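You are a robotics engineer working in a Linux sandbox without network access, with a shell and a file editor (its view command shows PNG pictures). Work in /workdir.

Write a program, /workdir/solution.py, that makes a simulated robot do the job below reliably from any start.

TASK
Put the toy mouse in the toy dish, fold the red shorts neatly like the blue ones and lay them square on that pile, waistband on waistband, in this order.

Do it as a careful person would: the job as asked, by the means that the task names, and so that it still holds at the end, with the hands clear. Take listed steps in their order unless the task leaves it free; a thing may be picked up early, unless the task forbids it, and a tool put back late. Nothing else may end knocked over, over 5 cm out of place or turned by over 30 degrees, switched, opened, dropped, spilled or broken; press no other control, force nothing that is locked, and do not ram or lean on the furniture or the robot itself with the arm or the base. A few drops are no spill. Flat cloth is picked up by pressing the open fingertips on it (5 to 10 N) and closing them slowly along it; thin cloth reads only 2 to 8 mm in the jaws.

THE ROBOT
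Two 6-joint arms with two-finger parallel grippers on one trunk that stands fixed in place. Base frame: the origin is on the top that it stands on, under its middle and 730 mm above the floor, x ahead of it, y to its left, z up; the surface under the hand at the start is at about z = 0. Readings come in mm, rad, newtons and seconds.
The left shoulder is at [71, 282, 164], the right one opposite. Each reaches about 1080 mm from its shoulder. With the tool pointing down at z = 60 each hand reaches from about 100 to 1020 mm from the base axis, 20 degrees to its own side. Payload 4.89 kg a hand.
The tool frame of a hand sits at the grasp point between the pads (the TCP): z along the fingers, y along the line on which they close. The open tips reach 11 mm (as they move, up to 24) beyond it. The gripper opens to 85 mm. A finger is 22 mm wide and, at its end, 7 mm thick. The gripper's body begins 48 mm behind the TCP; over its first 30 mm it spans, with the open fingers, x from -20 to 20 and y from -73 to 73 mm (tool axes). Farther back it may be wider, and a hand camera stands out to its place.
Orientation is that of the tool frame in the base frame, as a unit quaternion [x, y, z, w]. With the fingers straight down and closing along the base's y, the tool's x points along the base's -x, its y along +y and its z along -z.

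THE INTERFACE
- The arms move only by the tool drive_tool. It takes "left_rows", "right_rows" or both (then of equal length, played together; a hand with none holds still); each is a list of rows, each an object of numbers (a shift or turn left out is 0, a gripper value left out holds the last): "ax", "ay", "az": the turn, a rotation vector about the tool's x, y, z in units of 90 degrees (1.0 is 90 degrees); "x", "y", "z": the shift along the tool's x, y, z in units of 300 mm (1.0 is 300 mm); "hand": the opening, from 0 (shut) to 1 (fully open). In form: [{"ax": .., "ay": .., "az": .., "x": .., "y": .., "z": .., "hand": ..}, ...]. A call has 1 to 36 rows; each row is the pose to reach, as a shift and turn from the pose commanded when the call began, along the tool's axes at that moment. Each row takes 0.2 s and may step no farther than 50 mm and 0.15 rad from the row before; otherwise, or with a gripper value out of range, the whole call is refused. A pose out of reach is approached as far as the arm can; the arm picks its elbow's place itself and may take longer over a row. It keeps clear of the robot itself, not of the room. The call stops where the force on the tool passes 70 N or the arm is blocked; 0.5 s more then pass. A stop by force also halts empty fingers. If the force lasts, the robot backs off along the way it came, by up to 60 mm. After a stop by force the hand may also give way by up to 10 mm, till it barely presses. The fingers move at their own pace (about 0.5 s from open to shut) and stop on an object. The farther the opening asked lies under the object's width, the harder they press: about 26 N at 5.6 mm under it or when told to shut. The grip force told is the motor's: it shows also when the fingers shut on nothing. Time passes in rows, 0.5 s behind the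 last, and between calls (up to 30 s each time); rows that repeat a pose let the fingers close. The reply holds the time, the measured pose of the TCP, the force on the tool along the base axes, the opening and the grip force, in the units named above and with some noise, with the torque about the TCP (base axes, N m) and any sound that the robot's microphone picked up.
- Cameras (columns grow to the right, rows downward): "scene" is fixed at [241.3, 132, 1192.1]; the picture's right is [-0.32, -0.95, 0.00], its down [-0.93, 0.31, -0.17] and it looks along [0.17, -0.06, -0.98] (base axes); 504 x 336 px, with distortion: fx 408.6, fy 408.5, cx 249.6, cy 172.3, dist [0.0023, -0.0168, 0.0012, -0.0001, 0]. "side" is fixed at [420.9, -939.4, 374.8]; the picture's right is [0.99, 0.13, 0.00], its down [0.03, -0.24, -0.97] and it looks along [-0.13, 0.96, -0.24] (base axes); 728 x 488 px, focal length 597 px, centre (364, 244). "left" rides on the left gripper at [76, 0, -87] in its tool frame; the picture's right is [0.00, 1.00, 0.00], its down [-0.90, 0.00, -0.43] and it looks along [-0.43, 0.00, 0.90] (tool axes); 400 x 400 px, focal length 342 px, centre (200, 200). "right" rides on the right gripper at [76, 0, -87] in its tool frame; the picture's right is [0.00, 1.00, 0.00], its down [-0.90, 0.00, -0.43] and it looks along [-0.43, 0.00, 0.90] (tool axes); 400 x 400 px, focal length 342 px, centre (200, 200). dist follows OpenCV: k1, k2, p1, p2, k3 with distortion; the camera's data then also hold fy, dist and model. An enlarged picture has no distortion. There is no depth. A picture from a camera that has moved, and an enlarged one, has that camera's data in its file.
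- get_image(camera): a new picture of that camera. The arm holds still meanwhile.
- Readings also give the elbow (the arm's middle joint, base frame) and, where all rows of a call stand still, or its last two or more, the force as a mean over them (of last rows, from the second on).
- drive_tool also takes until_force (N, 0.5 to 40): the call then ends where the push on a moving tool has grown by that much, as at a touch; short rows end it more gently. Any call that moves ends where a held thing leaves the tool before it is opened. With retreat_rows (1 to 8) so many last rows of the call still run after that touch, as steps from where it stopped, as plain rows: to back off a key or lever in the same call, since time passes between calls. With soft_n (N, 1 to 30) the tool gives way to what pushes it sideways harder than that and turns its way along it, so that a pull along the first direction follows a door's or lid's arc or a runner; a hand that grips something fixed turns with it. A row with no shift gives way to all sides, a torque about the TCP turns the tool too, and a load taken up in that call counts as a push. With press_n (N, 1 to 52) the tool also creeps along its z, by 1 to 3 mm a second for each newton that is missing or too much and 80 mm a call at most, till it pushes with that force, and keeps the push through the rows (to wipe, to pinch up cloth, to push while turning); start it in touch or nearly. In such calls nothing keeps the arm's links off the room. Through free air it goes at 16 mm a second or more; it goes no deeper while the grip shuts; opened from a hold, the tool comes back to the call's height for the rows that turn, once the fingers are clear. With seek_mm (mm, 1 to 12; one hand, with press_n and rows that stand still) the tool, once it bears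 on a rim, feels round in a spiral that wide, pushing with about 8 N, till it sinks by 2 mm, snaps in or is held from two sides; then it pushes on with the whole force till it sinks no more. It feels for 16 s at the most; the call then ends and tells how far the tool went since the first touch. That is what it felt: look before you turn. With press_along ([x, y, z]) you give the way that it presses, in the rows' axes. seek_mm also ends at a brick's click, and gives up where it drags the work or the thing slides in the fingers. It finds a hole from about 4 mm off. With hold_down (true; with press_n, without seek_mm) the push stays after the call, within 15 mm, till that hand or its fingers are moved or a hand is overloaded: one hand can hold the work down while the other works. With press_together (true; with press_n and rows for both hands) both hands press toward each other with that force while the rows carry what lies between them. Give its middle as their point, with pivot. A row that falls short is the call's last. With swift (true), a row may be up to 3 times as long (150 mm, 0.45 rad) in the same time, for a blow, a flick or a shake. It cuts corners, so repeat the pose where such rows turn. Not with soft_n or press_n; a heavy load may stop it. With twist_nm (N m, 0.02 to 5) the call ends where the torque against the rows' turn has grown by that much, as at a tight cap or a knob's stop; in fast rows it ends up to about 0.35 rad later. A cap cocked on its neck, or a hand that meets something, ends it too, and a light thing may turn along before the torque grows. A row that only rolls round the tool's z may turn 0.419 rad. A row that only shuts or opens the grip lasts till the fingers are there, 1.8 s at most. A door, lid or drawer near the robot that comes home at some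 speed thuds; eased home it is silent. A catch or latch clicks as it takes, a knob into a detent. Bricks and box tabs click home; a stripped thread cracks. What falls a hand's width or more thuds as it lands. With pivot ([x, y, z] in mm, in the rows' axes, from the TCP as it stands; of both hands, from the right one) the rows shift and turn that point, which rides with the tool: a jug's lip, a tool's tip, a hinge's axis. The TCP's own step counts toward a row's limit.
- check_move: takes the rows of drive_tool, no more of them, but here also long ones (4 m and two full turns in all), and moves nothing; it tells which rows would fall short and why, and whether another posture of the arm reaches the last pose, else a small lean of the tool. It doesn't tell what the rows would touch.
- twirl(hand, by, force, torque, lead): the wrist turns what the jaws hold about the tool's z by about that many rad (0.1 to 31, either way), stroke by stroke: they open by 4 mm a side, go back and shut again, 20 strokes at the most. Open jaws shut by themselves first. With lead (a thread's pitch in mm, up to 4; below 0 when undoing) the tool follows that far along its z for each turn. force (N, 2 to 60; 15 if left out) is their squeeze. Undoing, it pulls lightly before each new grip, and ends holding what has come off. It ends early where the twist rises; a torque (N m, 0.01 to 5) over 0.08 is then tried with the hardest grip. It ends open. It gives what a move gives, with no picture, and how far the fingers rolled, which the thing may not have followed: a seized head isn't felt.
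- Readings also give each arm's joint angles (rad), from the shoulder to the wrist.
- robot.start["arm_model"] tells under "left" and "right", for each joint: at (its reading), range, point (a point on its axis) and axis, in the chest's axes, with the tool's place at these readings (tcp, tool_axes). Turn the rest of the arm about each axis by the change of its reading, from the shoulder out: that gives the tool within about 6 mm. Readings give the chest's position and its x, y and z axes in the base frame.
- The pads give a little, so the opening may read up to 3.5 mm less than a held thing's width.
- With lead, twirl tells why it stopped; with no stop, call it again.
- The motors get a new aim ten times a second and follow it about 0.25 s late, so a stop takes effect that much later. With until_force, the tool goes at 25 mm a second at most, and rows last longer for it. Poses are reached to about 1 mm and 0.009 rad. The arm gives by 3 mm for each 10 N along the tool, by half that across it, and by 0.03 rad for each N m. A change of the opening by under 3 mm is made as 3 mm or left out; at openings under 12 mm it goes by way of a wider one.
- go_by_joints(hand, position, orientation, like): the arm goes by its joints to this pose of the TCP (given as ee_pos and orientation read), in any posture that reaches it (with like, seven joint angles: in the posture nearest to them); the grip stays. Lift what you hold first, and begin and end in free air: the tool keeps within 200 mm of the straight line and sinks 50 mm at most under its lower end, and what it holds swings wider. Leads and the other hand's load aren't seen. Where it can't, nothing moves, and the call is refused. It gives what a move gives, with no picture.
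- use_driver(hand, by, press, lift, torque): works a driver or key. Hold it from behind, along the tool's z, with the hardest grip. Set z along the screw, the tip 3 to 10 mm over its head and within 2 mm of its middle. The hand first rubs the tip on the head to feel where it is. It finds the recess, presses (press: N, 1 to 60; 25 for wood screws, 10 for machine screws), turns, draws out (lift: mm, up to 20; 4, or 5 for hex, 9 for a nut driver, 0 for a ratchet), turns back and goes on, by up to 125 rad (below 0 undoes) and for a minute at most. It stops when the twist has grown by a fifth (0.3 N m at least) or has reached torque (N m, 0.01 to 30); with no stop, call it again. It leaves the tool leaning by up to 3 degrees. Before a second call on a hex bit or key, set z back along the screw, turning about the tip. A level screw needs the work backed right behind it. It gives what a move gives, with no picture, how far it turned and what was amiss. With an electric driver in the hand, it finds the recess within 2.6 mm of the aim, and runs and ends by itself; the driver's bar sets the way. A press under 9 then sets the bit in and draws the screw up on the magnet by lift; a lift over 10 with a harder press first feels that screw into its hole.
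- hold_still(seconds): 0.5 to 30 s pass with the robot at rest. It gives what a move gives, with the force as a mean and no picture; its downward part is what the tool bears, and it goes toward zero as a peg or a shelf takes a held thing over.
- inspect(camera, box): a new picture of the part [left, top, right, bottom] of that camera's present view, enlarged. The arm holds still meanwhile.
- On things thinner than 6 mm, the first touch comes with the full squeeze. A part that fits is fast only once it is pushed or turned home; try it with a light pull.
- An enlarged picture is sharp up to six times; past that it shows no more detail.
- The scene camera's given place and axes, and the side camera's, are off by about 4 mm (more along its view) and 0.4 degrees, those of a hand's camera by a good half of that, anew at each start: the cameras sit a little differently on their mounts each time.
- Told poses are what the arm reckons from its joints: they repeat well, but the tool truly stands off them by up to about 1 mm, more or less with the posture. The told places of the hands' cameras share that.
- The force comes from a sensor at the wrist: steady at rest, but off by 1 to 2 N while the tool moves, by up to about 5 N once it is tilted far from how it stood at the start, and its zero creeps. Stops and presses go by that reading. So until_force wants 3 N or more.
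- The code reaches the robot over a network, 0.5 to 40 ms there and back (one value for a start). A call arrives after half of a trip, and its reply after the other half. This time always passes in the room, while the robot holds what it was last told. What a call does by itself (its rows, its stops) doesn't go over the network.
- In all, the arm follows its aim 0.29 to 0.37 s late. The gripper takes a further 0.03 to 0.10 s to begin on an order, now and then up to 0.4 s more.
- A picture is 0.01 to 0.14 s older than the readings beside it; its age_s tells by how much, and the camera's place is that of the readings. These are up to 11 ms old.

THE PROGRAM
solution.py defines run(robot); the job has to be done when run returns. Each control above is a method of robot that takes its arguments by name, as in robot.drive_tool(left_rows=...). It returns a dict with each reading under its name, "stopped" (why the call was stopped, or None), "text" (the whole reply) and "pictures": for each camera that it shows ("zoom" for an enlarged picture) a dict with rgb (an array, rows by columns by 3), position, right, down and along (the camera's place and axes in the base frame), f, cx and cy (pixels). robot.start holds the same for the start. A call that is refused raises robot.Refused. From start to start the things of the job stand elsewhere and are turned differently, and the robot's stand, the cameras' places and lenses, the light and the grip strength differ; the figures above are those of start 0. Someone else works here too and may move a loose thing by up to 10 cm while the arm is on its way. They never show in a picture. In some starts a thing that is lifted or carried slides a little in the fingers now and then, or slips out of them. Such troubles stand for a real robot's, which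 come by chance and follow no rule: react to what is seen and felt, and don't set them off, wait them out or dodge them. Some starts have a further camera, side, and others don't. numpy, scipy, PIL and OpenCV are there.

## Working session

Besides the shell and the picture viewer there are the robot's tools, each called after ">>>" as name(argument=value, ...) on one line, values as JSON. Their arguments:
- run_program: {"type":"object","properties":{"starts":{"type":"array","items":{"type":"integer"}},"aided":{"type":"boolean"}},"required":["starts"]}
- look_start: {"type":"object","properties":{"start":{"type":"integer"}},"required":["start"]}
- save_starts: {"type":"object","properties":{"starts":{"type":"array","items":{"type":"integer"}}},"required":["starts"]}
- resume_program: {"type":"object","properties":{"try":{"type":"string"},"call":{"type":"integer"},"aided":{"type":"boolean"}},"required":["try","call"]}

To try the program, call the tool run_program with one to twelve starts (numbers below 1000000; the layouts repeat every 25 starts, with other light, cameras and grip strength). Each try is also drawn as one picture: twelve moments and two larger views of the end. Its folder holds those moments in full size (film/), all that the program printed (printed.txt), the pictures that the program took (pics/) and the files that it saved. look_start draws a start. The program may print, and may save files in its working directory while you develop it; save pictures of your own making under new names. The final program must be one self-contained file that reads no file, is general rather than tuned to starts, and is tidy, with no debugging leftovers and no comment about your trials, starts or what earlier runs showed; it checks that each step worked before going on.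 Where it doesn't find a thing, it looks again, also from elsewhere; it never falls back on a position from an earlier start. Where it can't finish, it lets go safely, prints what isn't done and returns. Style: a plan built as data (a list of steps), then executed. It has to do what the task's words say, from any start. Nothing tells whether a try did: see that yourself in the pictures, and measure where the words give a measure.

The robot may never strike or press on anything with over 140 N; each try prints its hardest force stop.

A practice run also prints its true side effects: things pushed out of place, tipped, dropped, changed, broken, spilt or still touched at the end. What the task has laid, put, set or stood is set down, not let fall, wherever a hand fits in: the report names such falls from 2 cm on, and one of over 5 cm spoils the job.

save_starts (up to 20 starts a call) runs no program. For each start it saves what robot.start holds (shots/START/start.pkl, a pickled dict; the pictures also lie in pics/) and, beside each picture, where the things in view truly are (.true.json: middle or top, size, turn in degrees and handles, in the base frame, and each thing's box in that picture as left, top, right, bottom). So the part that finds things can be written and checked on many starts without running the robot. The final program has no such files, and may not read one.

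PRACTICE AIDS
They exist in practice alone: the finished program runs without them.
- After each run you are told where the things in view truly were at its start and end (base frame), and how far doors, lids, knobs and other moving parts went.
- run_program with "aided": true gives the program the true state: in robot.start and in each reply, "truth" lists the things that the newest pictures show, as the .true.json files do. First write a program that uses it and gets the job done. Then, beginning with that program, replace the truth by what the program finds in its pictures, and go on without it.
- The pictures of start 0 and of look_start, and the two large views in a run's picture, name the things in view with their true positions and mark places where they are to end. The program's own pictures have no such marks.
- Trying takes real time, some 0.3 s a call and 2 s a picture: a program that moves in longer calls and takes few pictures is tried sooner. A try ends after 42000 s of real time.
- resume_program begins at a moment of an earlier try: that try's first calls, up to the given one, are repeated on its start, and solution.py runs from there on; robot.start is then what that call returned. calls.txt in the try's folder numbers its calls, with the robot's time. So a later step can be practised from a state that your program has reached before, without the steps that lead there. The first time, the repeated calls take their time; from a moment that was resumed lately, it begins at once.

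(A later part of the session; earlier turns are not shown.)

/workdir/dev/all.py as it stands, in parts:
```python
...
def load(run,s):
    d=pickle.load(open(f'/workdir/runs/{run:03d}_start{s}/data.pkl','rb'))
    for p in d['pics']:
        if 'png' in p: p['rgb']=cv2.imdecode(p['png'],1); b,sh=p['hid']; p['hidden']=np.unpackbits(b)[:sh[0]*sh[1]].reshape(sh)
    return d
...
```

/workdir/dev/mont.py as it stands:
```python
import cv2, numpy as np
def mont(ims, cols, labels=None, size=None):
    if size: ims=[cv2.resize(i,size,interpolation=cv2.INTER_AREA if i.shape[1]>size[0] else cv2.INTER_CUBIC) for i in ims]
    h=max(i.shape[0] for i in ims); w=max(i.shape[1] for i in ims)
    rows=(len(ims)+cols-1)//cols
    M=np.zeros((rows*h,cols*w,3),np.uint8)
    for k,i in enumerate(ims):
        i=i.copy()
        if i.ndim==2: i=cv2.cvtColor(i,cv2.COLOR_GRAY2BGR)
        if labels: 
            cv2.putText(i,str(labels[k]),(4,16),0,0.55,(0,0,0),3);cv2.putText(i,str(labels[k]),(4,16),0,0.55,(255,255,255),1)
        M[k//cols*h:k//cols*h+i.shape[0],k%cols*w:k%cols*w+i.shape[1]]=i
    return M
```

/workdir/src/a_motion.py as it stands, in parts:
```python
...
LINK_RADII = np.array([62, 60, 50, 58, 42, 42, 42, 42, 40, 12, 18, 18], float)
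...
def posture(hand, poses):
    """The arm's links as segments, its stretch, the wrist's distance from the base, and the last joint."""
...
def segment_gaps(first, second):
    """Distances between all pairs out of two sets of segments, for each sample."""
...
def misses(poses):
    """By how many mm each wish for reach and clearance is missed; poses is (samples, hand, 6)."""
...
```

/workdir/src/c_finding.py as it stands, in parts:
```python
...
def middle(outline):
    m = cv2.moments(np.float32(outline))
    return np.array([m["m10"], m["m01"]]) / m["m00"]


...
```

View /workdir/v/a.png

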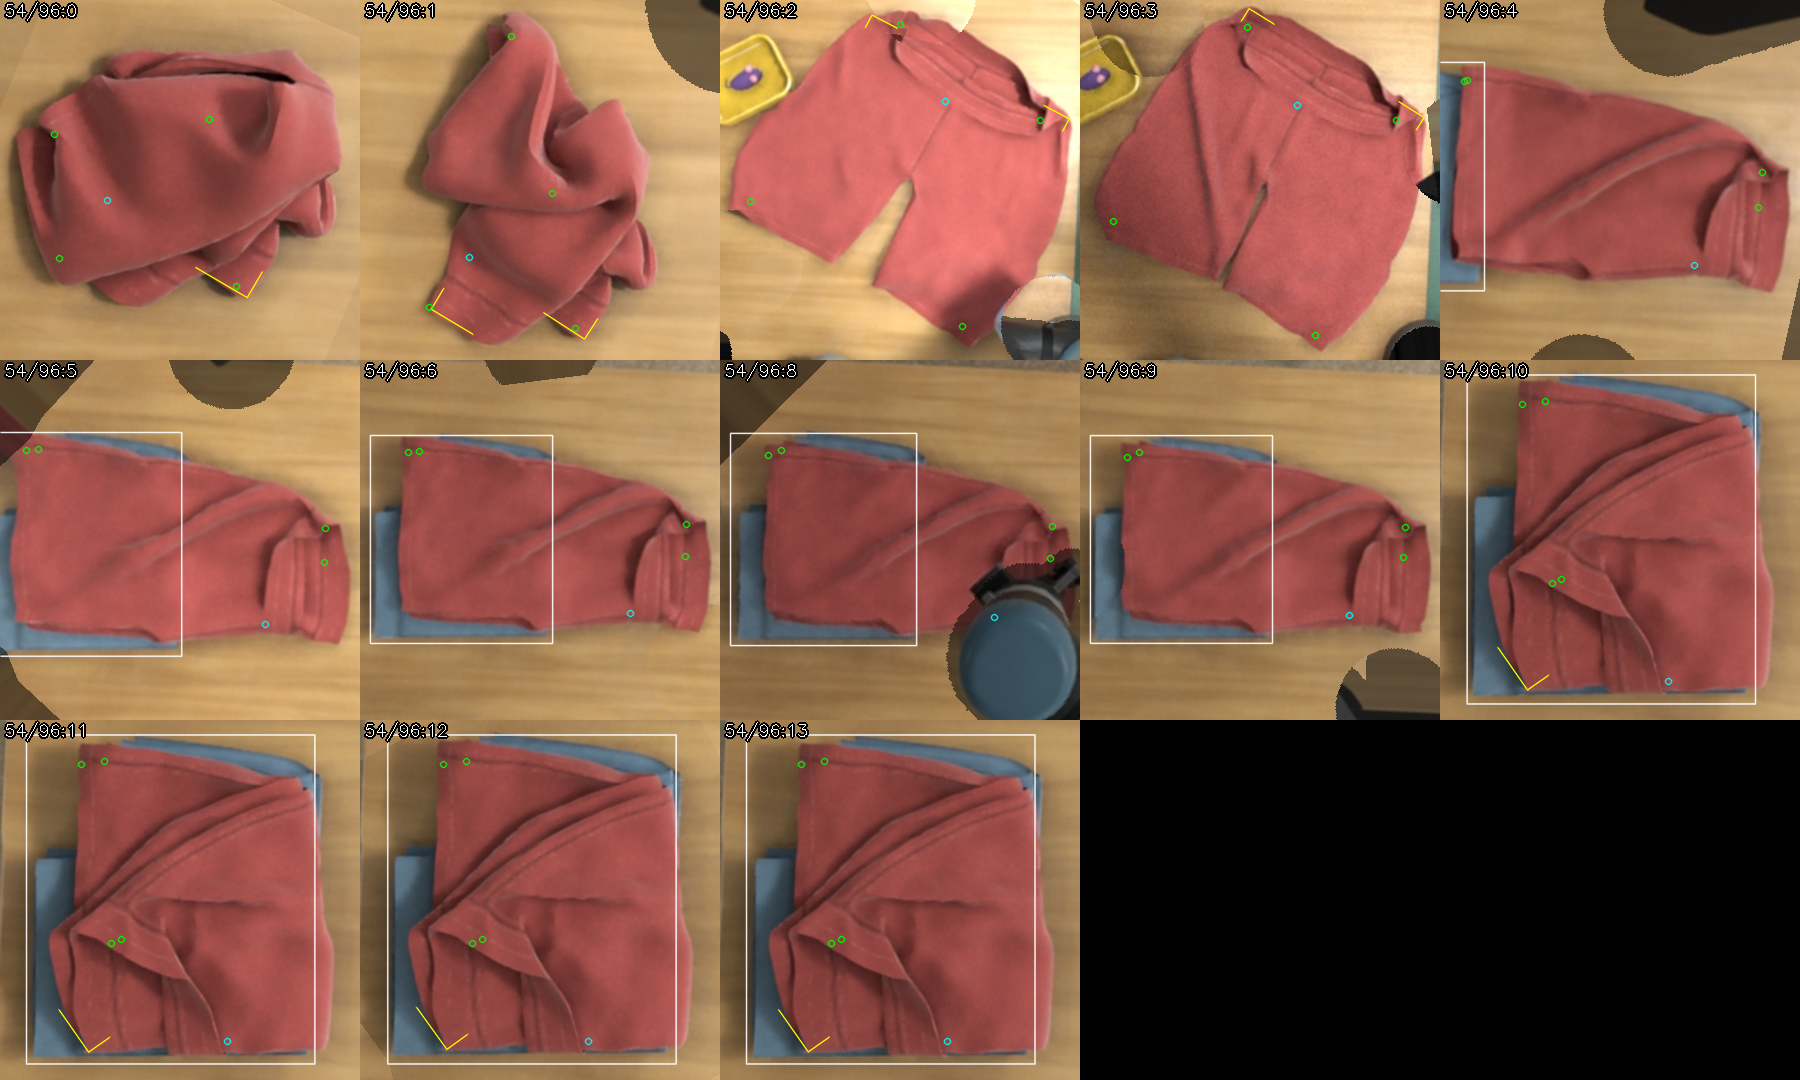

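```bash
cd /workdir && for f in runs/03[6-9]_* runs/04*_* runs/05*_*; do l=$(grep -h "spread (" $f/printed.txt 2>/dev/null | cut -c1-170); [ -n "$l" ] && echo "$(basename $f) $l"; done; FROM=0 TO=4 python3 dev/last.py 5 54:71; sed -n '/STEP spread/,/STEP open_up/p' runs/054_start71/log.txt | cut -c1-220 | head -30
```

```text
036_start0 move_m open_u (l2.3) spread (l4.3 r5.0) close_ (l2.6) drape (l5.3 r6.3) turn_w (l5.0 r6.9)
036_start14 move_m open_u (l4.8) spread (l4.4 r3.6) close_ (l2.5) drape (l4.0 r8.0) (r6.8) turn_w (l4.8 r8.4) open_u
038_start10 move_m open_u (l2.3) spread (l4.0 r4.8) close_ (l2.7) drape (l4.0 r6.7) turn_w (l4.4 r4.4) turn_w (l5.2 r5.2) open_u
038_start11 move_m open_u (l4.5) spread (l2.9 r7.2) close_ (l2.4) drape (l4.0 r6.7) turn_w (l2.4 r6.4)
038_start13 move_m open_u (l3.2) spread (l6.8 r2.9) close_ (l4.0) drape (l4.0 r8.1) (r8.1) (r6.0) turn_w (l4.8 r6.4)
038_start15 move_m open_u (l2.4) spread (l4.4 r3.6) close_ (l2.4) drape (l4.8 r7.1) turn_w (l4.8 r6.0)
038_start16 move_m open_u (l2.7) spread (l6.1 r4.4) close_ (l2.7) drape (l4.8 r8.4) (r7.6) (r6.3) turn_w (l4.8 r7.1) open_u (l6.3)
038_start17 move_m open_u (l4.5) spread (l8.0 r6.8) close_ (l2.5) drape (l3.5 r3.5) (r4.0) (r3.5) turn_w (l5.2 r5.5) open_u (l3.2)
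038_start18 move_m open_u (l3.3) spread (l4.0 r3.3) close_ (l3.6) drape (l5.3 r5.0) turn_w (l5.0 r5.6)
038_start2 move_m open_u (l4.0) spread (l4.8 r4.0) close_ (l2.8) drape drape
038_start3 move_m open_u (l3.9) spread (l9.2 r3.9) close_ (l3.1) drape (l3.9 r8.4) (r5.9) turn_w (l5.3 r7.6)
038_start4 move_m open_u (l6.4) spread (l4.3 r4.1) close_ (l8.4) drape (l5.6 r7.1) turn_w (l5.2 r4.3) (r7.6) turn_w (l7.6 r8.0)
038_start6 move_m open_u (l4.8) spread (l4.5 r3.6) close_ (l2.4) drape (l3.9 r9.6) (r9.3) (r6.3) turn_w (l7.2 r9.6) open_u (l6.3)
038_start7 move_m open_u (l4.4) spread (l4.4 r4.1) close_ (l3.1) drape (l4.1 r8.5) (r8.2) (r6.5) turn_w (l5.1 r7.5) open_u (l4.4)
041_start10 move_m open_u (l3.1) spread (l4.4 r4.0) close_ (l2.3) drape (l4.0 r7.6) (r6.7) turn_w (l4.8 r5.7) [4.4 5.7] [4.4 5.7]
041_start17 move_m open_u (l3.2) spread (l8.5 r8.8) close_ (l2.5) drape (l3.5 r4.5) turn_w (l5.2 r5.5) [4.8 5.5] [4.8 4.0]
041_start2 move_m open_u (l3.6) spread (l4.8 r4.0) close_ (l2.8) drape (l4.0 r6.8) turn_w (l5.2 r6.8) [5.2 6.4] [5.2 6.0]
041_start30 move_m open_u (l1.9) spread (l2.9 r3.6) close_ (l2.4) drape (l4.0 r7.2) open_u (l4.3)
041_start33 move_m open_u (l3.7) spread (l3.1 r3.7) close_ (l8.7) drape (l4.0 r8.4) (r6.8) turn_w (l4.3 r6.8) [4.0 6.8] [4.0 6.8]
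041_start37 move_m open_u (l3.2) spread (l6.8 r2.8) close_ (l2.4) drape (l4.0 r6.4) turn_w (l4.8 r6.4) [4.8 6.4] [4.8 6.4]
041_start44 move_m open_u (l4.8) spread (l7.0 r3.5) close_ (l2.6) drape (l4.5 r7.0) turn_w (l5.1 r4.5) [5.1 4.5] [5.1 3.8]
041_start45 move_m open_u (l5.3) spread (l5.6 r4.7) close_ (r2.5) drape (l4.0 r7.8) (r8.4) (r6.5) turn_w (l8.1 r5.9) [4.3 4.0] [4.3 4.0]
041_start48 move_m move_m open_u (l4.6) spread (l2.7 r3.4) close_ (l3.4) drape (l6.8 r8.4) (r7.6) (r5.7) turn_w (l4.6 r7.6) [4.6 6.8] [4.6 6.8]
041_start49 move_m open_u (l7.9) spread (l4.0 r4.4) close_ (r3.3) drape (l5.3 r8.8) (r7.9) (r7.3) turn_w (l4.8 r4.8) [4.4 4.8] [4.4 4.8]
041_start6 move_m open_u (l5.1) spread (l4.8 r4.8) close_ (l3.3) drape (l3.9 r8.1) (r7.5) (r5.1) turn_w (l5.1 r5.1) [5.1 5.1] [5.1 4.8]
041_start7 move_m open_u (l4.4) spread (l4.4 r4.1) close_ (l2.4) drape (l4.1 r7.1) turn_w (l4.8 r4.8) [4.8 4.8] [4.8 4.8]
046_start21 move_m move_m open_u (l2.9) spread (l5.0 r4.3) drape (l4.3 r8.3) (r6.8) open_u
047_start21 move_m open_u (l2.9) spread (l4.3 r3.6) close_ (l3.2) drape (l4.0 r7.6) (r5.0) draw_l (l2.5) draw_l (l2.9)
048_start46 move_m open_u (l2.9) spread (l4.3 r2.9) close_ (r4.8) drape drape
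050_start7 open_u (l2.4 r2.7) open_u (l2.4 r4.1) open_u (l2.4 r2.4) open_u (l4.1 r2.7) spread (l3.7 r4.1) open_u (l3.1 r6.8) open_u (l3.1 r4.4) open_u (l3.7 r6.5) open_u (l2.7 r2.7)
052_start7 (l3.1 r9.2) open_u (l2.4 r6.5) open_u (l2.7 r2.7) spread (l4.8 r10.9) close_ (l2.7) drape (l4.1 r7.1) turn_w (l7.1 r6.8) [7.1 7.1] [6.8 6.1]
053_start50 move_m open_u (l2.4) spread (l4.9 r4.1) close_ (l2.7) drape (l5.1 r5.1) turn_w (l6.5 r5.1) [6.5 4.9] [6.5 4.9]
053_start51 move_m open_u (l4.3) spread (l4.3 r8.7) close_ (l2.5) drape (l4.7 r7.1) turn_w (l5.3 r5.3) [5.3 4.7] [5.3 4.7]
053_start53 move_m open_u (l4.4) spread (l8.1 r4.8) close_ (l2.3) drape (l3.6 r7.5) (r6.4) turn_w (l4.0 r4.8) [3.6 4.8] [3.2 4.8]
053_start54 move_m open_u (l5.9) spread (l4.5 r3.9) close_ (l2.8) drape (l4.8 r5.3) turn_w (l5.3 r5.6) [5.3 5.3] [5.3 5.3]
053_start59 move_m open_u (l5.6) spread (l4.8 r4.0) close_ (l2.4) drape (l4.0 r8.0) (r7.2) turn_w (l5.2 r5.6) [4.8 5.6] [4.8 5.6] turn_w (l5.2 r6.4) [5.2 6.4] [5.2 6.4]
053_start61 move_m open_u (l4.7) spread (l4.0 r3.7) close_ (l2.8) drape (l4.0 r6.8) turn_w (l5.9 r6.5) [5.9 5.9] [5.9 5.9]
053_start63 move_m open_u (l2.7) spread (l5.7 r3.4) close_ (l2.7) drape (l4.2 r7.2) turn_w (l4.9 r7.2) [4.9 7.2] [4.9 6.1]
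053_start64 move_m open_u (l2.5) spread (l4.3 r4.3) close_ (l2.5) drape (l3.7 r8.7) (r5.3) turn_w (l5.6 r6.8) [5.3 6.8] [5.6 5.9]
053_start65 move_m move_m open_u (l3.2) spread (l3.5 r3.5) close_ (l2.5) drape (l3.5 r6.8) turn_w (l4.8 r6.0) [5.2 5.5] [5.2 5.5]
053_start66 move_m open_u (l3.6) spread (l4.4 r3.6) close_ (l2.4) drape (l4.8 r5.6) turn_w (l6.8 r6.4) [6.8 6.4] [6.4 6.4]
053_start68 move_m open_u (l2.6) spread (l5.1 r3.8) close_ (l2.9) drape (l3.8 r5.8) turn_w (l5.1 r4.8) [5.1 4.8] [5.1 4.8]
053_start72 move_m move_m open_u (l3.2) spread (l3.9 r3.2) close_ (l3.2) drape (l3.9 r7.6) (r6.0) turn_w (l5.3 r4.8) [5.3 4.8] [5.3 4.8]
054_start55 move_m open_u (l2.8) spread (l6.4 r3.6) close_ (l2.8) drape (l4.0 r4.8) (r7.6) (r5.2) turn_w (l5.2 r5.2) [5.2 5.2] [5.2 5.2]
054_start70 move_m move_m open_u (l3.1) spread (l9.1 r4.1) close_ (r3.1) drape (l4.1 r8.4) (r7.9) (r6.5) turn_w (l6.7 r7.9) [6.7 7.7] [5.5 3.6] open_u (l4.3 r0.0) (r0.0) (r0.0) open_
054_start71 move_m open_u (l2.4) spread (l4.8 r2.9) open_u open_u open_u open_u open_u open_u open_u open_u open_u open_u open_u open_u open_u
054_start80 move_m open_u (l2.4) spread (l2.9 r4.0) close_ (l2.4) drape (l4.0 r4.8) (r5.6) turn_w (l4.8 r6.1) [4.5 5.6] [4.5 4.5]
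054_start96 move_m open_u (l4.3) spread (l4.3 r2.7) close_ (l3.5) drape (l4.7 r2.7) (r3.1) (r3.1) draw_l (l5.9) open_u (l3.1 r2.0) turn_w (l2.3) open_u open_u open_u open_u open_u op
STEP spread
55 t103.3(308) travel<look<look_for_room  | l [432, 636, 357, 135, 0, 0] F[-0.4 -0.6  0.5] o84.7 | r [528, -174, 569, 10, -4, 25] F[-0.7  0.1  0.4] o85.2
56 t104.2(310) grip<look<look_for_room  | l [432, 636, 357, 135, 0, 0] F[-0.5 -0.3  0.4] o84.7 | r [528, -174, 569, 10, -4, 25] F[-1.1  0.4  0.4] o85.2
57 t104.2(310) picture<wrapped<look  | l [432, 636, 357, 135, 0, 0] F[-0.5 -0.3  0.4] o84.7 | r [528, -174, 569, 10, -4, 25] F[-1.1  0.4  0.4] o85.2
red: own [[86, -270, 1], [176, -178, 1], [-31, -144, 5], [-52, -293, 2]] neck [21, -185, 2] top 107.0 open 0.22
58 t110.7(321) travel<take<lay_out  | l [291, 638, 107, 92, -11, 4] F[-0.1 -0.4  0.4] o41.5 | r [281, 506, 115, -150, -22, 22] F[-1.  -0.3  0.6] o42.0
59 t112.2(339) approach<take<lay_out  | l [291, 637, 2, 92, -2, -1] F[-1.8 -1.7  9.2] o42.0 | r [280, 507, 16, -150, -21, 28] F[-1.4  0.   1.1] o42.0
60 t112.2(340) picture<wrapped<glance  | l [291, 637, 2, 92, -2, -1] F[-1.8 -1.7  9.2] o42.0 | r [280, 507, 16, -150, -21, 28] F[-1.4  0.   1.1] o42.0
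red: own [[86, -270, 1], [175, -178, 1], [-30, -142, 1], [-52, -293, 2]] neck [22, -183, 3] top 103.0 open 0.22
61 t112.2(341) picture<wrapped<glance  | l [291, 637, 2, 92, -2, -1] F[-1.8 -1.7  9.2] o42.0 | r [280, 507, 16, -150, -21, 28] F[-1.4  0.   1.1] o42.0
red: own [[86, -270, 1], [175, -178, 1], [-30, -142, 1], [-52, -293, 2]] neck [22, -183, 3] top 103.0 open 0.22
62 t113.3(363) pinch<pinched<take  | l [291, 637, 2, 92, -2, -1] F[-1.4 -1.2  7.8] o42.0 | r [278, 509, 11, -150, -21, 28] F[-1.9 -1.3  1.6] o42.0
63 t114.4(383) pinch<pinched<take  | l [291, 637, 2, 92, -2, 0] F[-1.7 -0.9  6.8] o42.0 | r [277, 510, 10, -151, -21, 28] F[-1.5 -2.   3.7] o42.0
64 t115.4(402) pinch<pinched<take  | l [291, 637, 2, 92, -2, 0] F[-1.7 -1.   6.9] o42.0 | r [277, 511, 9, -150, -21, 28] F[-1.2 -2.   5.6] o42.0
65 t117.7(443) pinch<pinched<take  | l [292, 637, 4, 92, -2, 0] F[-1.2 -1.8  7.5] o16.8 | r [278, 512, 10, -150, -21, 28] F[ 0.7 -0.9  8.9] o17.3
66 t119.2(467) pinch<pinched<take  | l [291, 637, 27, 92, -2, 0] F[ 0.1 -0.8  0. ] o4.8 | r [276, 512, 30, -150, -21, 28] F[-1.5 -0.3 -0.8] o2.9
67 t125.5(542) hang_and_lay<lay_out<spread  | l [253, 518, 538, 168, -3, 0] F[-0.4 -0.1 -1.1] o4.8 | r [216, 346, 536, 168, -17, 32] F[-1.6  0.7 -1.1] o2.9
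68 t128.5(575) widen<tauten<hang_and_lay  | l [265, 577, 538, 168, -5, 11] F[ 0.  -1.1 -0.8] o4.1 | r [204, 287, 536, 168, -20, 29] F[-1.1  0.4 -0.8] o2.9
69 t129.4(584) widen<tauten<hang_and_lay  | l [267, 582, 538, 168, -4, 11] F[-0.1 -2.4 -0.9] o4.1 | r [203, 282, 536, 168, -20, 29] F[-1.6  1.6 -1.3] o2.9
70 t130.3(593) widen<tauten<hang_and_lay  | l [267, 588, 538, 168, -3, 12] F[-0.5 -3.5 -1.3] o4.1 | r [202, 277, 536, 168, -19, 26] F[-1.3  2.4 -1.1] o2.9
71 t131.4(605) widen<tauten<hang_and_lay stopped in row 1 (left hand): the held thing left the tool;  | l [268, 591, 538, 169, -3, 13] F[ 0.3 -1.1  0.4] o0.0 | r [201, 274, 536, 169, -19, 25] F[-1.7  0.  -1.6] o2.9
72 t139.3(703) put_back<carry_out  | l [293, 648, 62, 126, -8, 3] F[ 0.  -0.6  0.8] o0.0 | r [276, 501, 66, -165, -25, 21] F[-1.7 -1.7  0.8] o2.9
73 t141.9(748) put_back<carry_out  | l [292, 637, 4, 93, -2, 0] F[-0.1 -0.7 -0.1] o0.0 | r [278, 514, 18, -150, -21, 28] F[-3.6  0.2 14.7] o2.9
RELEASE ('left', 'right') [0.0, 2.9] span 126
74 t144.7(795) grip<release<release  | l [292, 637, 4, 93, -2, 0] F[ 0.  -0.6  0.3] o46.1 | r [278, 514, 22, -150, -21, 28] F[-1.5  0.4  1.6] o46.3
75 t146.1(813) release<release<put_back  | l [292, 637, 74, 93, -9, 4] F[ 0.4 -1.  -0.7] o46.1 | r [278, 512, 80, -150, -23, 24] F[-1.8 -0.5  0.1] o46.3
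76 t149.9(827) travel<look<seek  | l [432, 635, 360, 135, 0, 0] F[-0.7 -0.3  0.1] o46.1 | r [325, -102, 568, -170, 5, -25] F[ 1.3 -0.2 -1.6] o85.2
77 t150.7(829) grip<look<seek  | l [432, 635, 360, 135, 0, 0] F[-0.6 -0.1  0. ] o46.1 | r [325, -102, 568, -170, 4, -25] F[ 1.3  0.  -1.5] o85.2
78 t150.7(829) picture<wrapped<look  | l [432, 635, 360, 135, 0, 0] F[-0.6 -0.1  0. ] o46.1 | r [325, -102, 568, -170, 4, -25] F[ 1.3  0.  -1.5] o85.2
red: own [[-40, -515, 33], [-153, -463, 4], [-86, -279, 1], [-72, -299, 28]] neck [-130, -295, 3] top 94.0 open 0.23
```

View /workdir/v/a.png

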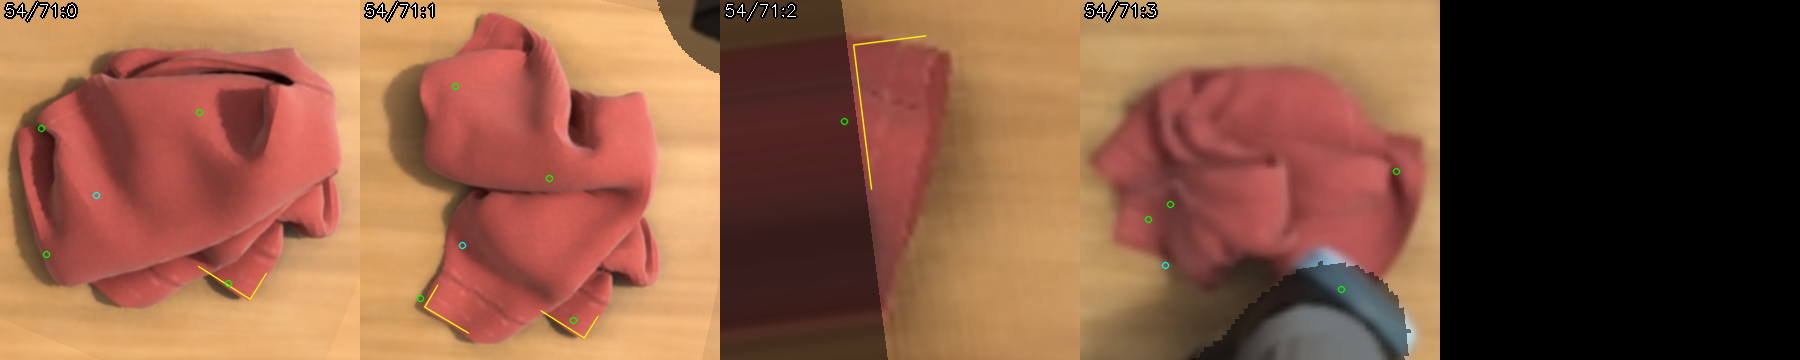

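```bash
cd /workdir && cat dev/off.py dev/ed.py; python3 dev/off.py 53 54 2>&1 | tail -22
```

```text
exec(open('/workdir/dev/all.py').read())
import re
for run,ss in [(36,[14]),(38,[6]),(41,starts(41)),(52,[7]),(53,starts(53)),(54,[55,70,80])] if len(sys.argv)<2 else [(int(r),starts(int(r))) for r in sys.argv[1:]]:
  for s in ss:
    j,G=groups(run,s); names=[g[0] for g in G]
    if 'drape' not in names: continue
    k=names.index('drape'); t0=see(j,G[k-1][1]); F=j.marks.frame
    c=F.local(np.array(t0['own_corners'])[2:,:2]); c=c[np.argsort(-c[:,1])]
    tr=lambda g:[p['truth'] for p in g if p['truth']][0]
    t=tr(G[k][1]); own=np.array(t['own_corners'])[2:]; own=own[np.argsort(-F.local(np.array(t0['own_corners'])[2:,:2])[:,1])]; q=j.pile.local(own[:,:2])
    txt=open(f'/workdir/runs/{run:03d}_start{s}/printed.txt').read(); m=re.search(r'drape (\(.*?)(turn_w \S+ \S+|open_u|draw_l)',txt)
    e=''
    if k+1<len(G) and names[k+1]=='turn_waist':
        o=np.array(tr(G[k+1][1])['own_corners'])[2:]; o=o[np.argsort(o[:,2])]; e=j.pile.local(o[:,:2]).round().astype(int).ravel()
    print(run,s,'spread: neck %+.0f corners %.0f %.0f'%(F.local(t0['neck'][:2])[1],*c[:,1]),'| left r%.0f z%.0f right r%.0f z%.0f off %+.0f neck r%.0f'%(q[0,0],own[0,2],q[1,0],own[1,2],q[0,0]-q[1,0],j.pile.local(t['neck'][:2])[0]),'| end',e,m.group(1),m.group(2)[7:])
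def sub(f,*pairs):
    s=open(f).read()
    for a,b in zip(pairs[::2],pairs[1::2]):
        assert s.count(a)==1,(f,a,s.count(a)); s=s.replace(a,b)
    open(f,'w').write(s)
def cut(f,a,b,new):
    s=open(f).read(); i=s.index(a); k=s.index(b,i) if b else len(s); open(f,'w').write(s[:i]+new+s[k:])
53 50 spread: neck +1 corners 189 -169 | left r207 z36 right r180 z1 off +27 neck r17 | end [192 258 162 243] (l5.1 r5.1)  (l6.5 r5.1)
53 51 spread: neck +5 corners 176 -165 | left r205 z35 right r172 z1 off +33 neck r16 | end [198 265 164 248] (l4.7 r7.1)  (l5.3 r5.3)
53 53 spread: neck +5 corners 187 -168 | left r197 z34 right r172 z1 off +25 neck r11 | end [195 266 159 233] (l3.6 r7.5) (r6.4)  (l4.0 r4.8)
53 54 spread: neck -1 corners 186 -169 | left r197 z34 right r175 z1 off +22 neck r8 | end [184 262 163 243] (l4.8 r5.3)  (l5.3 r5.6)
53 59 spread: neck -6 corners 186 -171 | left r188 z37 right r180 z1 off +8 neck r6 | end [ 173 -231  184 -245] (l4.0 r8.0) (r7.2)  (l5.2 r5.6)
53 61 spread: neck -2 corners 187 -169 | left r207 z34 right r174 z1 off +33 neck r19 | end [206 267 162 234] (l4.0 r6.8)  (l5.9 r6.5)
53 63 spread: neck -5 corners 186 -170 | left r197 z36 right r179 z1 off +18 neck r10 | end [184 270 157 245] (l4.2 r7.2)  (l4.9 r7.2)
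53 64 spread: neck +0 corners 185 -170 | left r188 z37 right r172 z1 off +16 neck r2 | end [184 257 153 246] (l3.7 r8.7) (r5.3)  (l5.6 r6.8)
53 65 spread: neck -3 corners 184 -168 | left r205 z34 right r171 z1 off +34 neck r16 | end [191 267 155 237] (l3.5 r6.8)  (l4.8 r6.0)
53 66 spread: neck -3 corners 186 -166 | left r200 z31 right r170 z1 off +30 neck r10 | end [197 266 165 242] (l4.8 r5.6)  (l6.8 r6.4)
53 68 spread: neck -2 corners 189 -170 | left r197 z35 right r167 z1 off +30 neck r7 | end [191 268 159 242] (l3.8 r5.8)  (l5.1 r4.8)
53 72 spread: neck -6 corners 183 -175 | left r185 z35 right r183 z1 off +2 neck r5 | end [185 269 173 242] (l3.9 r7.6) (r6.0)  (l5.3 r4.8)
54 55 spread: neck +10 corners 192 -166 | left r198 z22 right r150 z1 off +47 neck r13 | end [195 266 155 247] (l4.0 r4.8) (r7.6) (r5.2)  (l5.2 r5.2)
54 70 spread: neck +2 corners 186 -172 | left r200 z24 right r166 z2 off +35 neck r14 | end [186 263 141 146] (l4.1 r8.4) (r7.9) (r6.5)  (l6.7 r7.9)
54 80 spread: neck +11 corners 188 -169 | left r195 z29 right r164 z1 off +30 neck r12 | end [193 268 164 240] (l4.0 r4.8) (r5.6)  (l4.8 r6.1)
54 96 spread: neck +17 corners 157 -136 | left r164 z46 right r116 z1 off +49 neck r35 | end  (l4.7 r2.7) (r3.1) (r3.1)  
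```

```bash
cd /workdir && python3 dev/off.py 2>&1 | head -15; cat dev/tips.py | head -20; cat dev/rsm.py
```

```text
36 14 spread: neck +1 corners 188 -166 | left r183 z33 right r155 z1 off +28 neck r-7 | end [198 239 117 124] (l4.0 r8.0) (r6.8)  (l4.8 r8.4)
38 6 spread: neck -4 corners 187 -167 | left r166 z32 right r130 z1 off +35 neck r-22 | end [204 255  57  82] (l3.9 r9.6) (r9.3) (r6.3)  (l7.2 r9.6)
41 2 spread: neck -0 corners 187 -169 | left r197 z35 right r179 z1 off +17 neck r10 | end [183 256 162 237] (l4.0 r6.8)  (l5.2 r6.8)
41 6 spread: neck -3 corners 187 -171 | left r185 z36 right r167 z1 off +19 neck r-0 | end [187 255 163 237] (l3.9 r8.1) (r7.5) (r5.1)  (l5.1 r5.1)
41 7 spread: neck +3 corners 177 -167 | left r199 z39 right r170 z1 off +29 neck r13 | end [195 262 159 250] (l4.1 r7.1)  (l4.8 r4.8)
41 10 spread: neck -4 corners 186 -167 | left r182 z36 right r174 z1 off +7 neck r-4 | end [184 260 172 234] (l4.0 r7.6) (r6.7)  (l4.8 r5.7)
41 17 spread: neck -7 corners 185 -158 | left r194 z47 right r161 z1 off +33 neck r12 | end [176 266 140 242] (l3.5 r4.5)  (l5.2 r5.5)
41 30 spread: neck +15 corners 190 -166 | left r212 z28 right r167 z1 off +45 neck r25 | end  (l4.0 r7.2)  
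41 33 spread: neck +1 corners 187 -173 | left r196 z36 right r171 z1 off +25 neck r7 | end [196 257 162 245] (l4.0 r8.4) (r6.8)  (l4.3 r6.8)
41 37 spread: neck -2 corners 184 -176 | left r191 z39 right r170 z1 off +21 neck r4 | end [183 270 155 246] (l4.0 r6.4)  (l4.8 r6.4)
41 44 spread: neck +4 corners 186 -169 | left r200 z36 right r170 z1 off +30 neck r13 | end [192 264 157 256] (l4.5 r7.0)  (l5.1 r4.5)
41 45 spread: neck +4 corners 190 -166 | left r200 z30 right r157 z1 off +42 neck r10 | end [190 251 148 232] (l4.0 r7.8) (r8.4) (r6.5)  (l8.1 r5.9)
41 48 spread: neck +5 corners 189 -172 | left r196 z34 right r160 z1 off +37 neck r6 | end [196 265 161 247] (l6.8 r8.4) (r7.6) (r5.7)  (l4.6 r7.6)
41 49 spread: neck +3 corners 195 -161 | left r205 z27 right r159 z1 off +47 neck r12 | end [195 260 154 248] (l5.3 r8.8) (r7.9) (r7.3)  (l4.8 r4.8)
52 7 spread: neck +0 corners 181 -170 | left r206 z34 right r163 z5 off +43 neck r19 | end [184 261 150 176] (l4.1 r7.1)  (l7.1 r6.8)
# tips.py cols RUN[:start].. : leg tips in every look
exec(open('/workdir/dev/all.py').read())
cols=int(sys.argv[1]); px=int(os.environ.get('PX',300)); ims=[];lab=[]
for a in sys.argv[2:]:
    run,s=map(int,a.split(':')); j,G=views(run,s)
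    for n,g in list(enumerate(G))[int(os.environ.get('FROM',0)):]:
        v,o,t=shorts_view(j,g); l=j.pile.local(o); c=(l.min(0)+l.max(0))/2; half=np.ptp(l,axis=0).max()/2+15
        v=TopView(g,Frame(j.pile.world(c),j.pile.yaw-90),half,j.relief,2*half/px); im=img(v); im[~v.seen]//=2
        for q in leg_tips(o) or []: mark(im,v,q,(0,255,255),7)
        for q in edge_corners(o,j.pile.yaw+180): draw(im,v,[q.point+25*q.inward,q.point,q.point+50*q.edge],(255,255,0),False)
        if t:
            for q in t['own_corners']: mark(im,v,q[:2],r=2)
        ims.append(im); lab.append(f"{run}/{s}:{n} d{depth_in(o,o).max():.0f}")
save(ims,cols,lab,(px,px))
# rsm.py RUN START : prints python that restores the job's knowledge
exec(open('/workdir/dev/all.py').read())
d=load(int(sys.argv[1]),int(sys.argv[2]))
print("def restore(j):\n    j.pile=Frame(%s,%.2f); j.dish=np.array(%s); j.table=np.array(%s)"%(np.round(d['pile'][0],1).tolist(),d['pile'][1],d['dish'].round(1).tolist(),d['table'].round(1).tolist()))
```

```bash
cd /workdir && for f in runs/038_* runs/04[1678]_* runs/05[234]_*; do [ -f $f/log.txt ] && echo "$(basename $f) $(awk '/STEP spread/{s=1} s&&/RELEASE/{print; s=0}' $f/log.txt | sed 's/RELEASE (.left., .right.)//' | tr '\n' ' ') $(grep -ho 'drape ([^t]*' $f/printed.txt | head -1 | cut -c1-45)"; done
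```

```text
038_start10  [4.0, 4.8] span 347  drape (l4.0 r6.7) 
038_start11  [2.9, 6.7] span 338  drape (l4.0 r6.7) 
038_start13  [6.8, 2.9] span 345  drape (l4.0 r8.1) (r8.1) (r6.0) 
038_start15  [4.4, 3.6] span 350  drape (l4.8 r7.1) 
038_start16  [6.1, 4.4] span 349  drape (l4.8 r8.4) (r7.6) (r6.3) 
038_start17  [4.8, 6.8] span 344  drape (l3.5 r3.5) (r4.0) (r3.5) 
038_start18  [4.0, 3.3] span 344  drape (l5.3 r5.0) 
038_start2  [4.8, 3.6] span 345  
038_start3  [5.3, 3.9] span 344  drape (l3.9 r8.4) (r5.9) 
038_start4  [4.3, 4.1] span 349  drape (l5.6 r7.1) 
038_start6  [4.5, 3.6] span 350  drape (l3.9 r9.6) (r9.3) (r6.3) 
038_start7  [4.4, 4.1] span 353  drape (l4.1 r8.5) (r8.2) (r6.5) 
041_start10  [4.0, 4.0] span 349  drape (l4.0 r7.6) (r6.7) 
041_start17  [4.8, 8.8] span 338  drape (l3.5 r4.5) 
041_start2  [4.4, 3.6] span 347  drape (l4.0 r6.8) 
041_start30  [2.9, 3.6] span 344  drape (l4.0 r7.2) open_u (l4.3)
041_start33  [2.8, 3.7] span 347  drape (l4.0 r8.4) (r6.8) 
041_start37  [4.8, 2.8] span 346  drape (l4.0 r6.4) 
041_start44  [3.5, 3.5] span 350  drape (l4.5 r7.0) 
041_start45  [5.3, 4.7] span 351  drape (l4.0 r7.8) (r8.4) (r6.5) 
041_start48  [2.7, 3.4] span 347  drape (l6.8 r8.4) (r7.6) (r5.7) 
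041_start49  [4.0, 4.4] span 343  drape (l5.3 r8.8) (r7.9) (r7.3) 
041_start6  [4.5, 4.8] span 355  drape (l3.9 r8.1) (r7.5) (r5.1) 
041_start7  [4.1, 3.7] span 351  drape (l4.1 r7.1) 
046_start21  [2.5, 2.5] span 357  drape (l4.3 r8.3) (r6.8) open_u
047_start21  [4.3, 3.2] span 293  drape (l4.0 r7.6) (r5.0) draw_l (l2.5) draw_l
048_start46  [4.1, 2.9] span 297  
052_start7  [4.4, 10.9] span 358  drape (l4.1 r7.1) 
053_start50  [4.9, 4.1] span 352  drape (l5.1 r5.1) 
053_start51  [4.3, 8.7] span 340  drape (l4.7 r7.1) 
053_start53  [4.0, 4.8] span 343  drape (l3.6 r7.5) (r6.4) 
053_start54  [4.5, 3.9] span 346  drape (l4.8 r5.3) 
053_start59  [4.8, 4.0] span 343  drape (l4.0 r8.0) (r7.2) 
053_start61  [4.0, 4.0] span 346  drape (l4.0 r6.8) 
053_start63  [4.2, 3.4] span 345  drape (l4.2 r7.2) 
053_start64  [4.3, 4.3] span 350  drape (l3.7 r8.7) (r5.3) 
053_start65  [4.0, 3.5] span 344  drape (l3.5 r6.8) 
053_start66  [4.4, 3.6] span 342  drape (l4.8 r5.6) 
053_start68  [5.1, 3.8] span 346  drape (l3.8 r5.8) 
053_start72  [3.9, 3.7] span 350  drape (l3.9 r7.6) (r6.0) 
054_start55  [2.8, 3.6] span 340  drape (l4.0 r4.8) (r7.6) (r5.2) 
054_start70  [3.1, 3.6] span 336  [4.1, 2.4] span 402  drape (l4.1 r8.4) (r7.9) (r6.5) 
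054_start71  [0.0, 2.9] span 126  
054_start80  [2.9, 4.0] span 346  drape (l4.0 r4.8) (r5.6) 
054_start96  [4.3, 2.7] span 299  drape (l4.7 r2.7) (r3.1) (r3.1) draw_l (l5.9)
```

```bash
cd /workdir && FROM=4 PX=225 python3 dev/tips.py 8 54:70; cat runs/054_start70/printed.txt | cut -c1-700
```

```text
Could not carry the mouse to the dish: a move ended short (stopped in row 14 (left hand): the held thing left the tool; the commanded pose is now the measured one).
Could not bring both waist corners into view: the right hand has no hold of the shorts.
Could not bring both waist corners into view: the left hand has no hold of the shorts.
Could not bring both waist corners into view: a move ended short (stopped in row 3 (right hand): the force on the tool passed its limit at 104 N (the readings are from after the stop); the commanded pose is now the measured one).
Could not bring both waist corners into view: a move ended short (stopped in row 16 (right hand): the force on the tool passed its limit at 80 N (the readings are from after the stop); the commanded pose is now the measured one).
Could not bring both waist corners into view: a move ended short (stopped in row 3 (right hand): the force on the tool passed its limit at 118 N (the readings are from after the stop); the commanded pose is now the measured one).
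Could not bring both waist corners into view: a move ended short (stopped in row 1 (right hand): the held thing left the tool; the commanded pose is now the measured one).
Could not bring both waist corners into view: a move ended short (stopped in row 4 (right hand): the held thing left the tool; the commanded pose is now the measured one).
Stopped: it did not work to bring both waist corners into view.
Not done: fold the red shorts onto the pile.
Not done: make sure that the mouse is still in the dish.
move_m move_m open_u (l3.1) spread (l9.1 r4.1) close_ (r3.1) drape (l4.1 r8.4) (r7.9) (r6.5) turn_w (l6.7 r7.9) [6.7 7.7] [5.5 3.6] open_u (l4.3 r0.0) (r0.0) (r0.0) open_u (l6.5 r1.9) open_u (l3.1 r2.4) open_u (l1.9 r3.6) open_u open_u (l2.4 r4.8) open_u (l0.0 r4.8) (l2.4) open_u open_u (l4.8 r3.6) open_u (l8.9 r4.1) spread (l4.1 r2.4) open_u (l3.1 r3.1) open_u (l2.9 r31.9) open_u
L20 r 159..480 w -523..96 t856
real 6260 s
```

View /workdir/v/a.png

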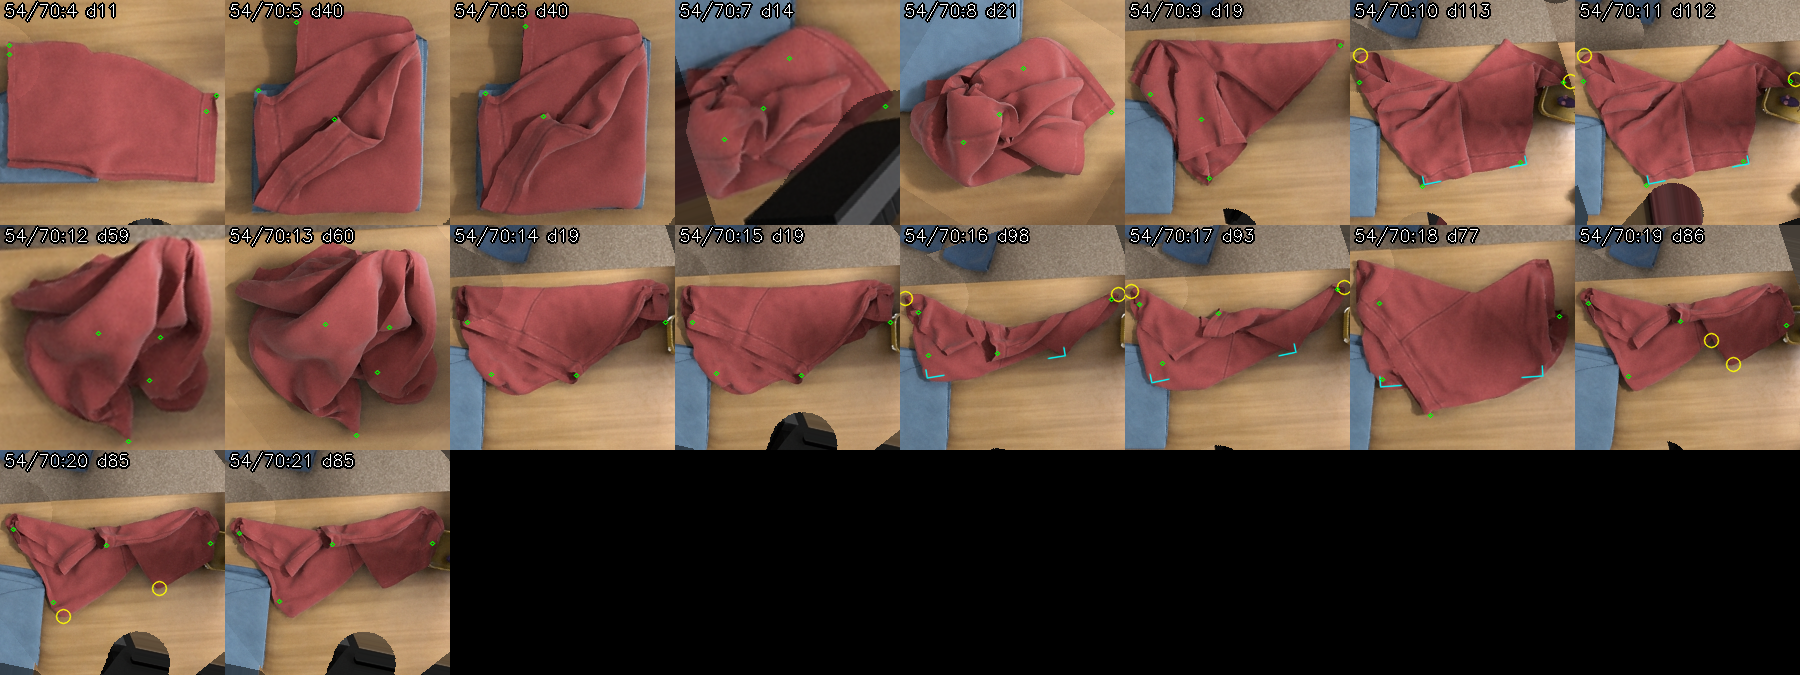

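```bash
cd /workdir && grep -n -B14 -A4 "row 16 (right" runs/054_start70/log.txt | grep -v "red: own" | cut -c1-260; n=$(grep "row 16 (right" runs/054_start70/log.txt | cut -d' ' -f1); grep "^ *$n[ :]" runs/054_start70/calls.txt | cut -c1-600; cat dev/fake.py | head -60
```

```text
368-STEP open_up
369-292 t499.9(3459) travel<take<lay_out  | l [559, 53, 111, 136, 0, 0] F[ 0.3  0.3 -0.3] o30.5 | r [340, -172, 111, 136, 0, 0] F[ 0.1 -0.3  0.7] o30.0
370-293 t501.2(3464) approach<take<lay_out  | l [559, 53, 3, 136, 0, 0] F[0.  0.1 0.2] o30.5 | r [339, -173, 4, 136, 0, 0] F[ 0.2  0.3 -0.2] o30.0
371-294 t501.2(3465) picture<wrapped<glance  | l [559, 53, 3, 136, 0, 0] F[0.  0.1 0.2] o30.5 | r [339, -173, 4, 136, 0, 0] F[ 0.2  0.3 -0.2] o30.0
373-295 t501.2(3465) picture<wrapped<glance  | l [559, 53, 3, 136, 0, 0] F[0.  0.1 0.2] o30.5 | r [339, -173, 4, 136, 0, 0] F[ 0.2  0.3 -0.2] o30.0
375-296 t502.3(3477) pinch<pinched<take  | l [559, 53, 1, 136, 0, 0] F[-1.1 -1.4  8.7] o30.7 | r [340, -173, 3, 136, 0, 0] F[-1.4 -1.2  8.5] o30.5
376-297 t504.4(3499) pinch<pinched<take  | l [559, 53, 2, 136, 0, 0] F[-1.4  0.6  7.6] o16.8 | r [340, -173, 4, 136, 0, 0] F[-1.1  0.   8.7] o16.1
377-298 t506.6(3520) pinch<pinched<take  | l [558, 54, 24, 136, 0, 0] F[-0.1  0.  -1. ] o2.4 | r [339, -174, 26, 136, 0, 0] F[ 0.1  1.1 -3.1] o4.8
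378-299 t510.5(3558) hang_and_lay<lay_out<shake_out  | l [519, 165, 537, 135, 0, 0] F[ 0.3 -0.4 -3.4] o2.4 | r [302, -50, 536, 135, 0, 0] F[-0.1  0.5 -3.7] o4.8
379-300 t512.7(3581) widen<tauten<hang_and_lay stopped in row 1 (right hand): the held thing left the tool; | l [540, 185, 537, 135, 0, 0] F[-0.8 -1.4 -1.9] o2.4 | r [282, -71, 534, 135, 0, -1] F[ 1.7  1.5 -3.1] o4.8
380-301 t513.5(3591) widen<tauten<hang_and_lay  | l [541, 186, 537, 135, 0, 0] F[-1.4 -1.2 -2.2] o2.4 | r [281, -72, 534, 135, 0, -1] F[ 2.4  2.1 -3.4] o4.8
381-302 t514.4(3598) widen<tauten<hang_and_lay  | l [543, 188, 537, 135, 0, 0] F[-2.8 -2.4 -2.6] o2.4 | r [279, -74, 534, 135, 0, -1] F[ 2.   3.4 -3.3] o4.8
382:303 t518.2(3635) hang_and_lay<lay_out<shake_out stopped in row 16 (right hand): the force on the tool passed | l [461, 457, 540, 132, 9, 9] F[-0.5 -0.5 -2.5] o2.4 | r [218, 203, 542, 135, -4, 11] F[20.5 -6.8 -0.1] o15.6
383-304 t527.0(3717) put_back<carry_out  | l [551, 61, 216, 136, 0, 0] F[ 0.6  0.8 -0.8] o2.4 | r [322, -157, 211, 135, -1, 0] F[ 0.1  0.8 -0.7] o4.1
384-RELEASE ('left', 'right') [2.4, 4.1] span 316
385-305 t529.7(3734) grip<release<release  | l [551, 61, 215, 136, 0, 0] F[ 0.7  0.4 -0.4] o45.6 | r [322, -157, 211, 135, -1, 0] F[0.2 0.9 0.2] o46.1
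386-306 t531.0(3736) release<release<put_back  | l [552, 61, 285, 136, 0, 0] F[ 0.6  0.6 -0.7] o45.6 | r [322, -157, 282, 135, -1, 0] F[-0.2  0.8 -0.7] o46.1
303 518.2 s drive_tool
"kinematic stand-in for the robot: checks row limits, counts time"
import numpy as np,pickle
from scipy.spatial.transform import Rotation as Rot
class Fake:
    class Refused(Exception): pass
    def __init__(s,n):
        s.start=pickle.load(open(f'/workdir/shots/{n}/start.pkl','rb')); s.st={k:v for k,v in s.start.items() if k!='pictures'}; s.log=[]
    def drive_tool(s,**k):
        n=0
        for h in('left','right'):
            rows=k.get(h+'_rows')
            if not rows: continue
            n=len(rows); assert n<=36
            p=np.array(s.st[h+'_ee_pos']); R=Rot.from_quat(s.st[h+'_orientation']); lp=np.zeros(3); lr=Rot.identity(); m=3 if k.get('swift') else 1
            for r in rows:
                d=np.array([r.get(c,0) for c in 'xyz'])*300; q=Rot.from_rotvec(np.array([r.get('a'+c,0) for c in 'xyz'])*np.pi/2)
                assert np.linalg.norm(d-lp)<=50*m and (lr.inv()*q).magnitude()<=0.15*m,(np.linalg.norm(d-lp),(lr.inv()*q).magnitude())
                lp,lr=d,q
                if 'hand' in r: s.st[h+'_opening']=r['hand']*85
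            s.st[h+'_ee_pos']=p+R.apply(lp); s.st[h+'_orientation']=(R*lr).as_quat()
        s.st['time_s']+=0.2*n+0.5
        return dict(s.st,stopped=None)
    def get_image(s,camera): return dict(pictures={camera:s.start['pictures'][camera]})
```

```bash
cd /workdir && cat > /tmp/t.py <<'E'
exec(open('/workdir/dev/all.py').read())
P=np.array([[[461, 457, 540, 132, 9, 9],[218, 203, 542, 135, -4, 11]]],float)
L_=posture('left',P[:,0])[0]; R_=posture('right',P[:,1])[0]
g=segment_gaps(L_,R_)[0]-LINK_RADII[:,None]-LINK_RADII
print(g.round()); print(L_[0].reshape(-1,6)); print(misses(P))
d=load(54,70); print(d['pile'],middle(d['dish']))
for p in d['pics']:
    if p['camera']=='scene': print(p['position']); cv2.imwrite('/workdir/v/a.png',cv2.resize(p['rgb'][:,:,::-1],None,fx=2,fy=2)); break
E
python3 /tmp/t.py; ls runs/054_start70 runs/054_start70/film shots/20/pics
```

```text
[[716. 654. 603. 599. 649. 608. 593. 478. 422. 382. 470. 417.]
 [580. 531. 492. 504. 557. 563. 560. 442. 382. 336. 428. 391.]
 [596. 544. 358. 344. 336. 239. 235. 159. 133. 138. 143. 109.]
 [653. 607. 339. 325. 317. 223. 220. 144. 118. 134. 125.  95.]
 [790. 731. 491. 476. 393. 308. 240. 198. 191. 219. 216. 161.]
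 [929. 929. 602. 593. 295. 260. 163. 155. 165. 215. 198. 201.]
 [919. 918. 590. 582. 289. 250. 153. 145. 154. 204. 187. 189.]
 [955. 962. 676. 667. 344. 332. 234. 233. 243. 278. 269. 272.]
 [941. 947. 679. 670. 384. 375. 285. 252. 252. 280. 274. 274.]
 [955. 960. 712. 703. 441. 433. 349. 299. 289. 315. 315. 309.]
 [902. 906. 630. 622. 368. 353. 270. 214. 204. 231. 229. 224.]
 [942. 952. 695. 682. 419. 417. 343. 293. 283. 309. 309. 302.]]
[[ 60.  420.    0.   60.  420.  184. ]
 [ 60.  420.  164.  114.2 280.1 164. ]
 [109.8 291.3 164.   16.5 255.2 577. ]
 [ 20.8 244.  577.  -35.1 388.5 577. ]
 [-30.8 377.3 577.  282.4 498.6 779.2]
 [277.  512.6 779.2 328.2 380.2 779.2]
 [314.5 374.9 776.2 419.6 415.6 799.5]
 [417.2 413.2 814.1 438.3 434.3 682.4]
 [438.3 434.3 682.4 447.9 443.9 621.9]
 [447.9 443.9 621.9 459.6 455.6 548.8]
 [443.7 439.7 648.3 388.5 390.2 631.6]
 [486.3 404.6 611.5 412.6 486.3 612.8]]
[[0. 0. 0. 0. 0. 0. 0. 0. 0. 0. 0. 0. 0. 0. 0.]]
(array([480.5, 504.4]), -48.049308494974646) [ 292.5 -118.3]
[  61.3   66.  1098.3]
runs/054_start70:
calls.txt
data.pkl
film
film.png
log.txt
pics
printed.txt
solution.py

runs/054_start70/film:
00_0s.png
01_32s.png
02_60s.png
03_103s.png
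04_153s.png
05_197s.png
06_281s.png
07_353s.png
08_485s.png
09_673s.png
10_750s.png
11_856s.png

shots/20/pics:
000_left.json
000_left.png
000_left.true.json
000_right.json
000_right.png
000_right.true.json
000_scene.json
000_scene.png
000_scene.true.json
000_side.json
000_side.png
000_side.true.json
```

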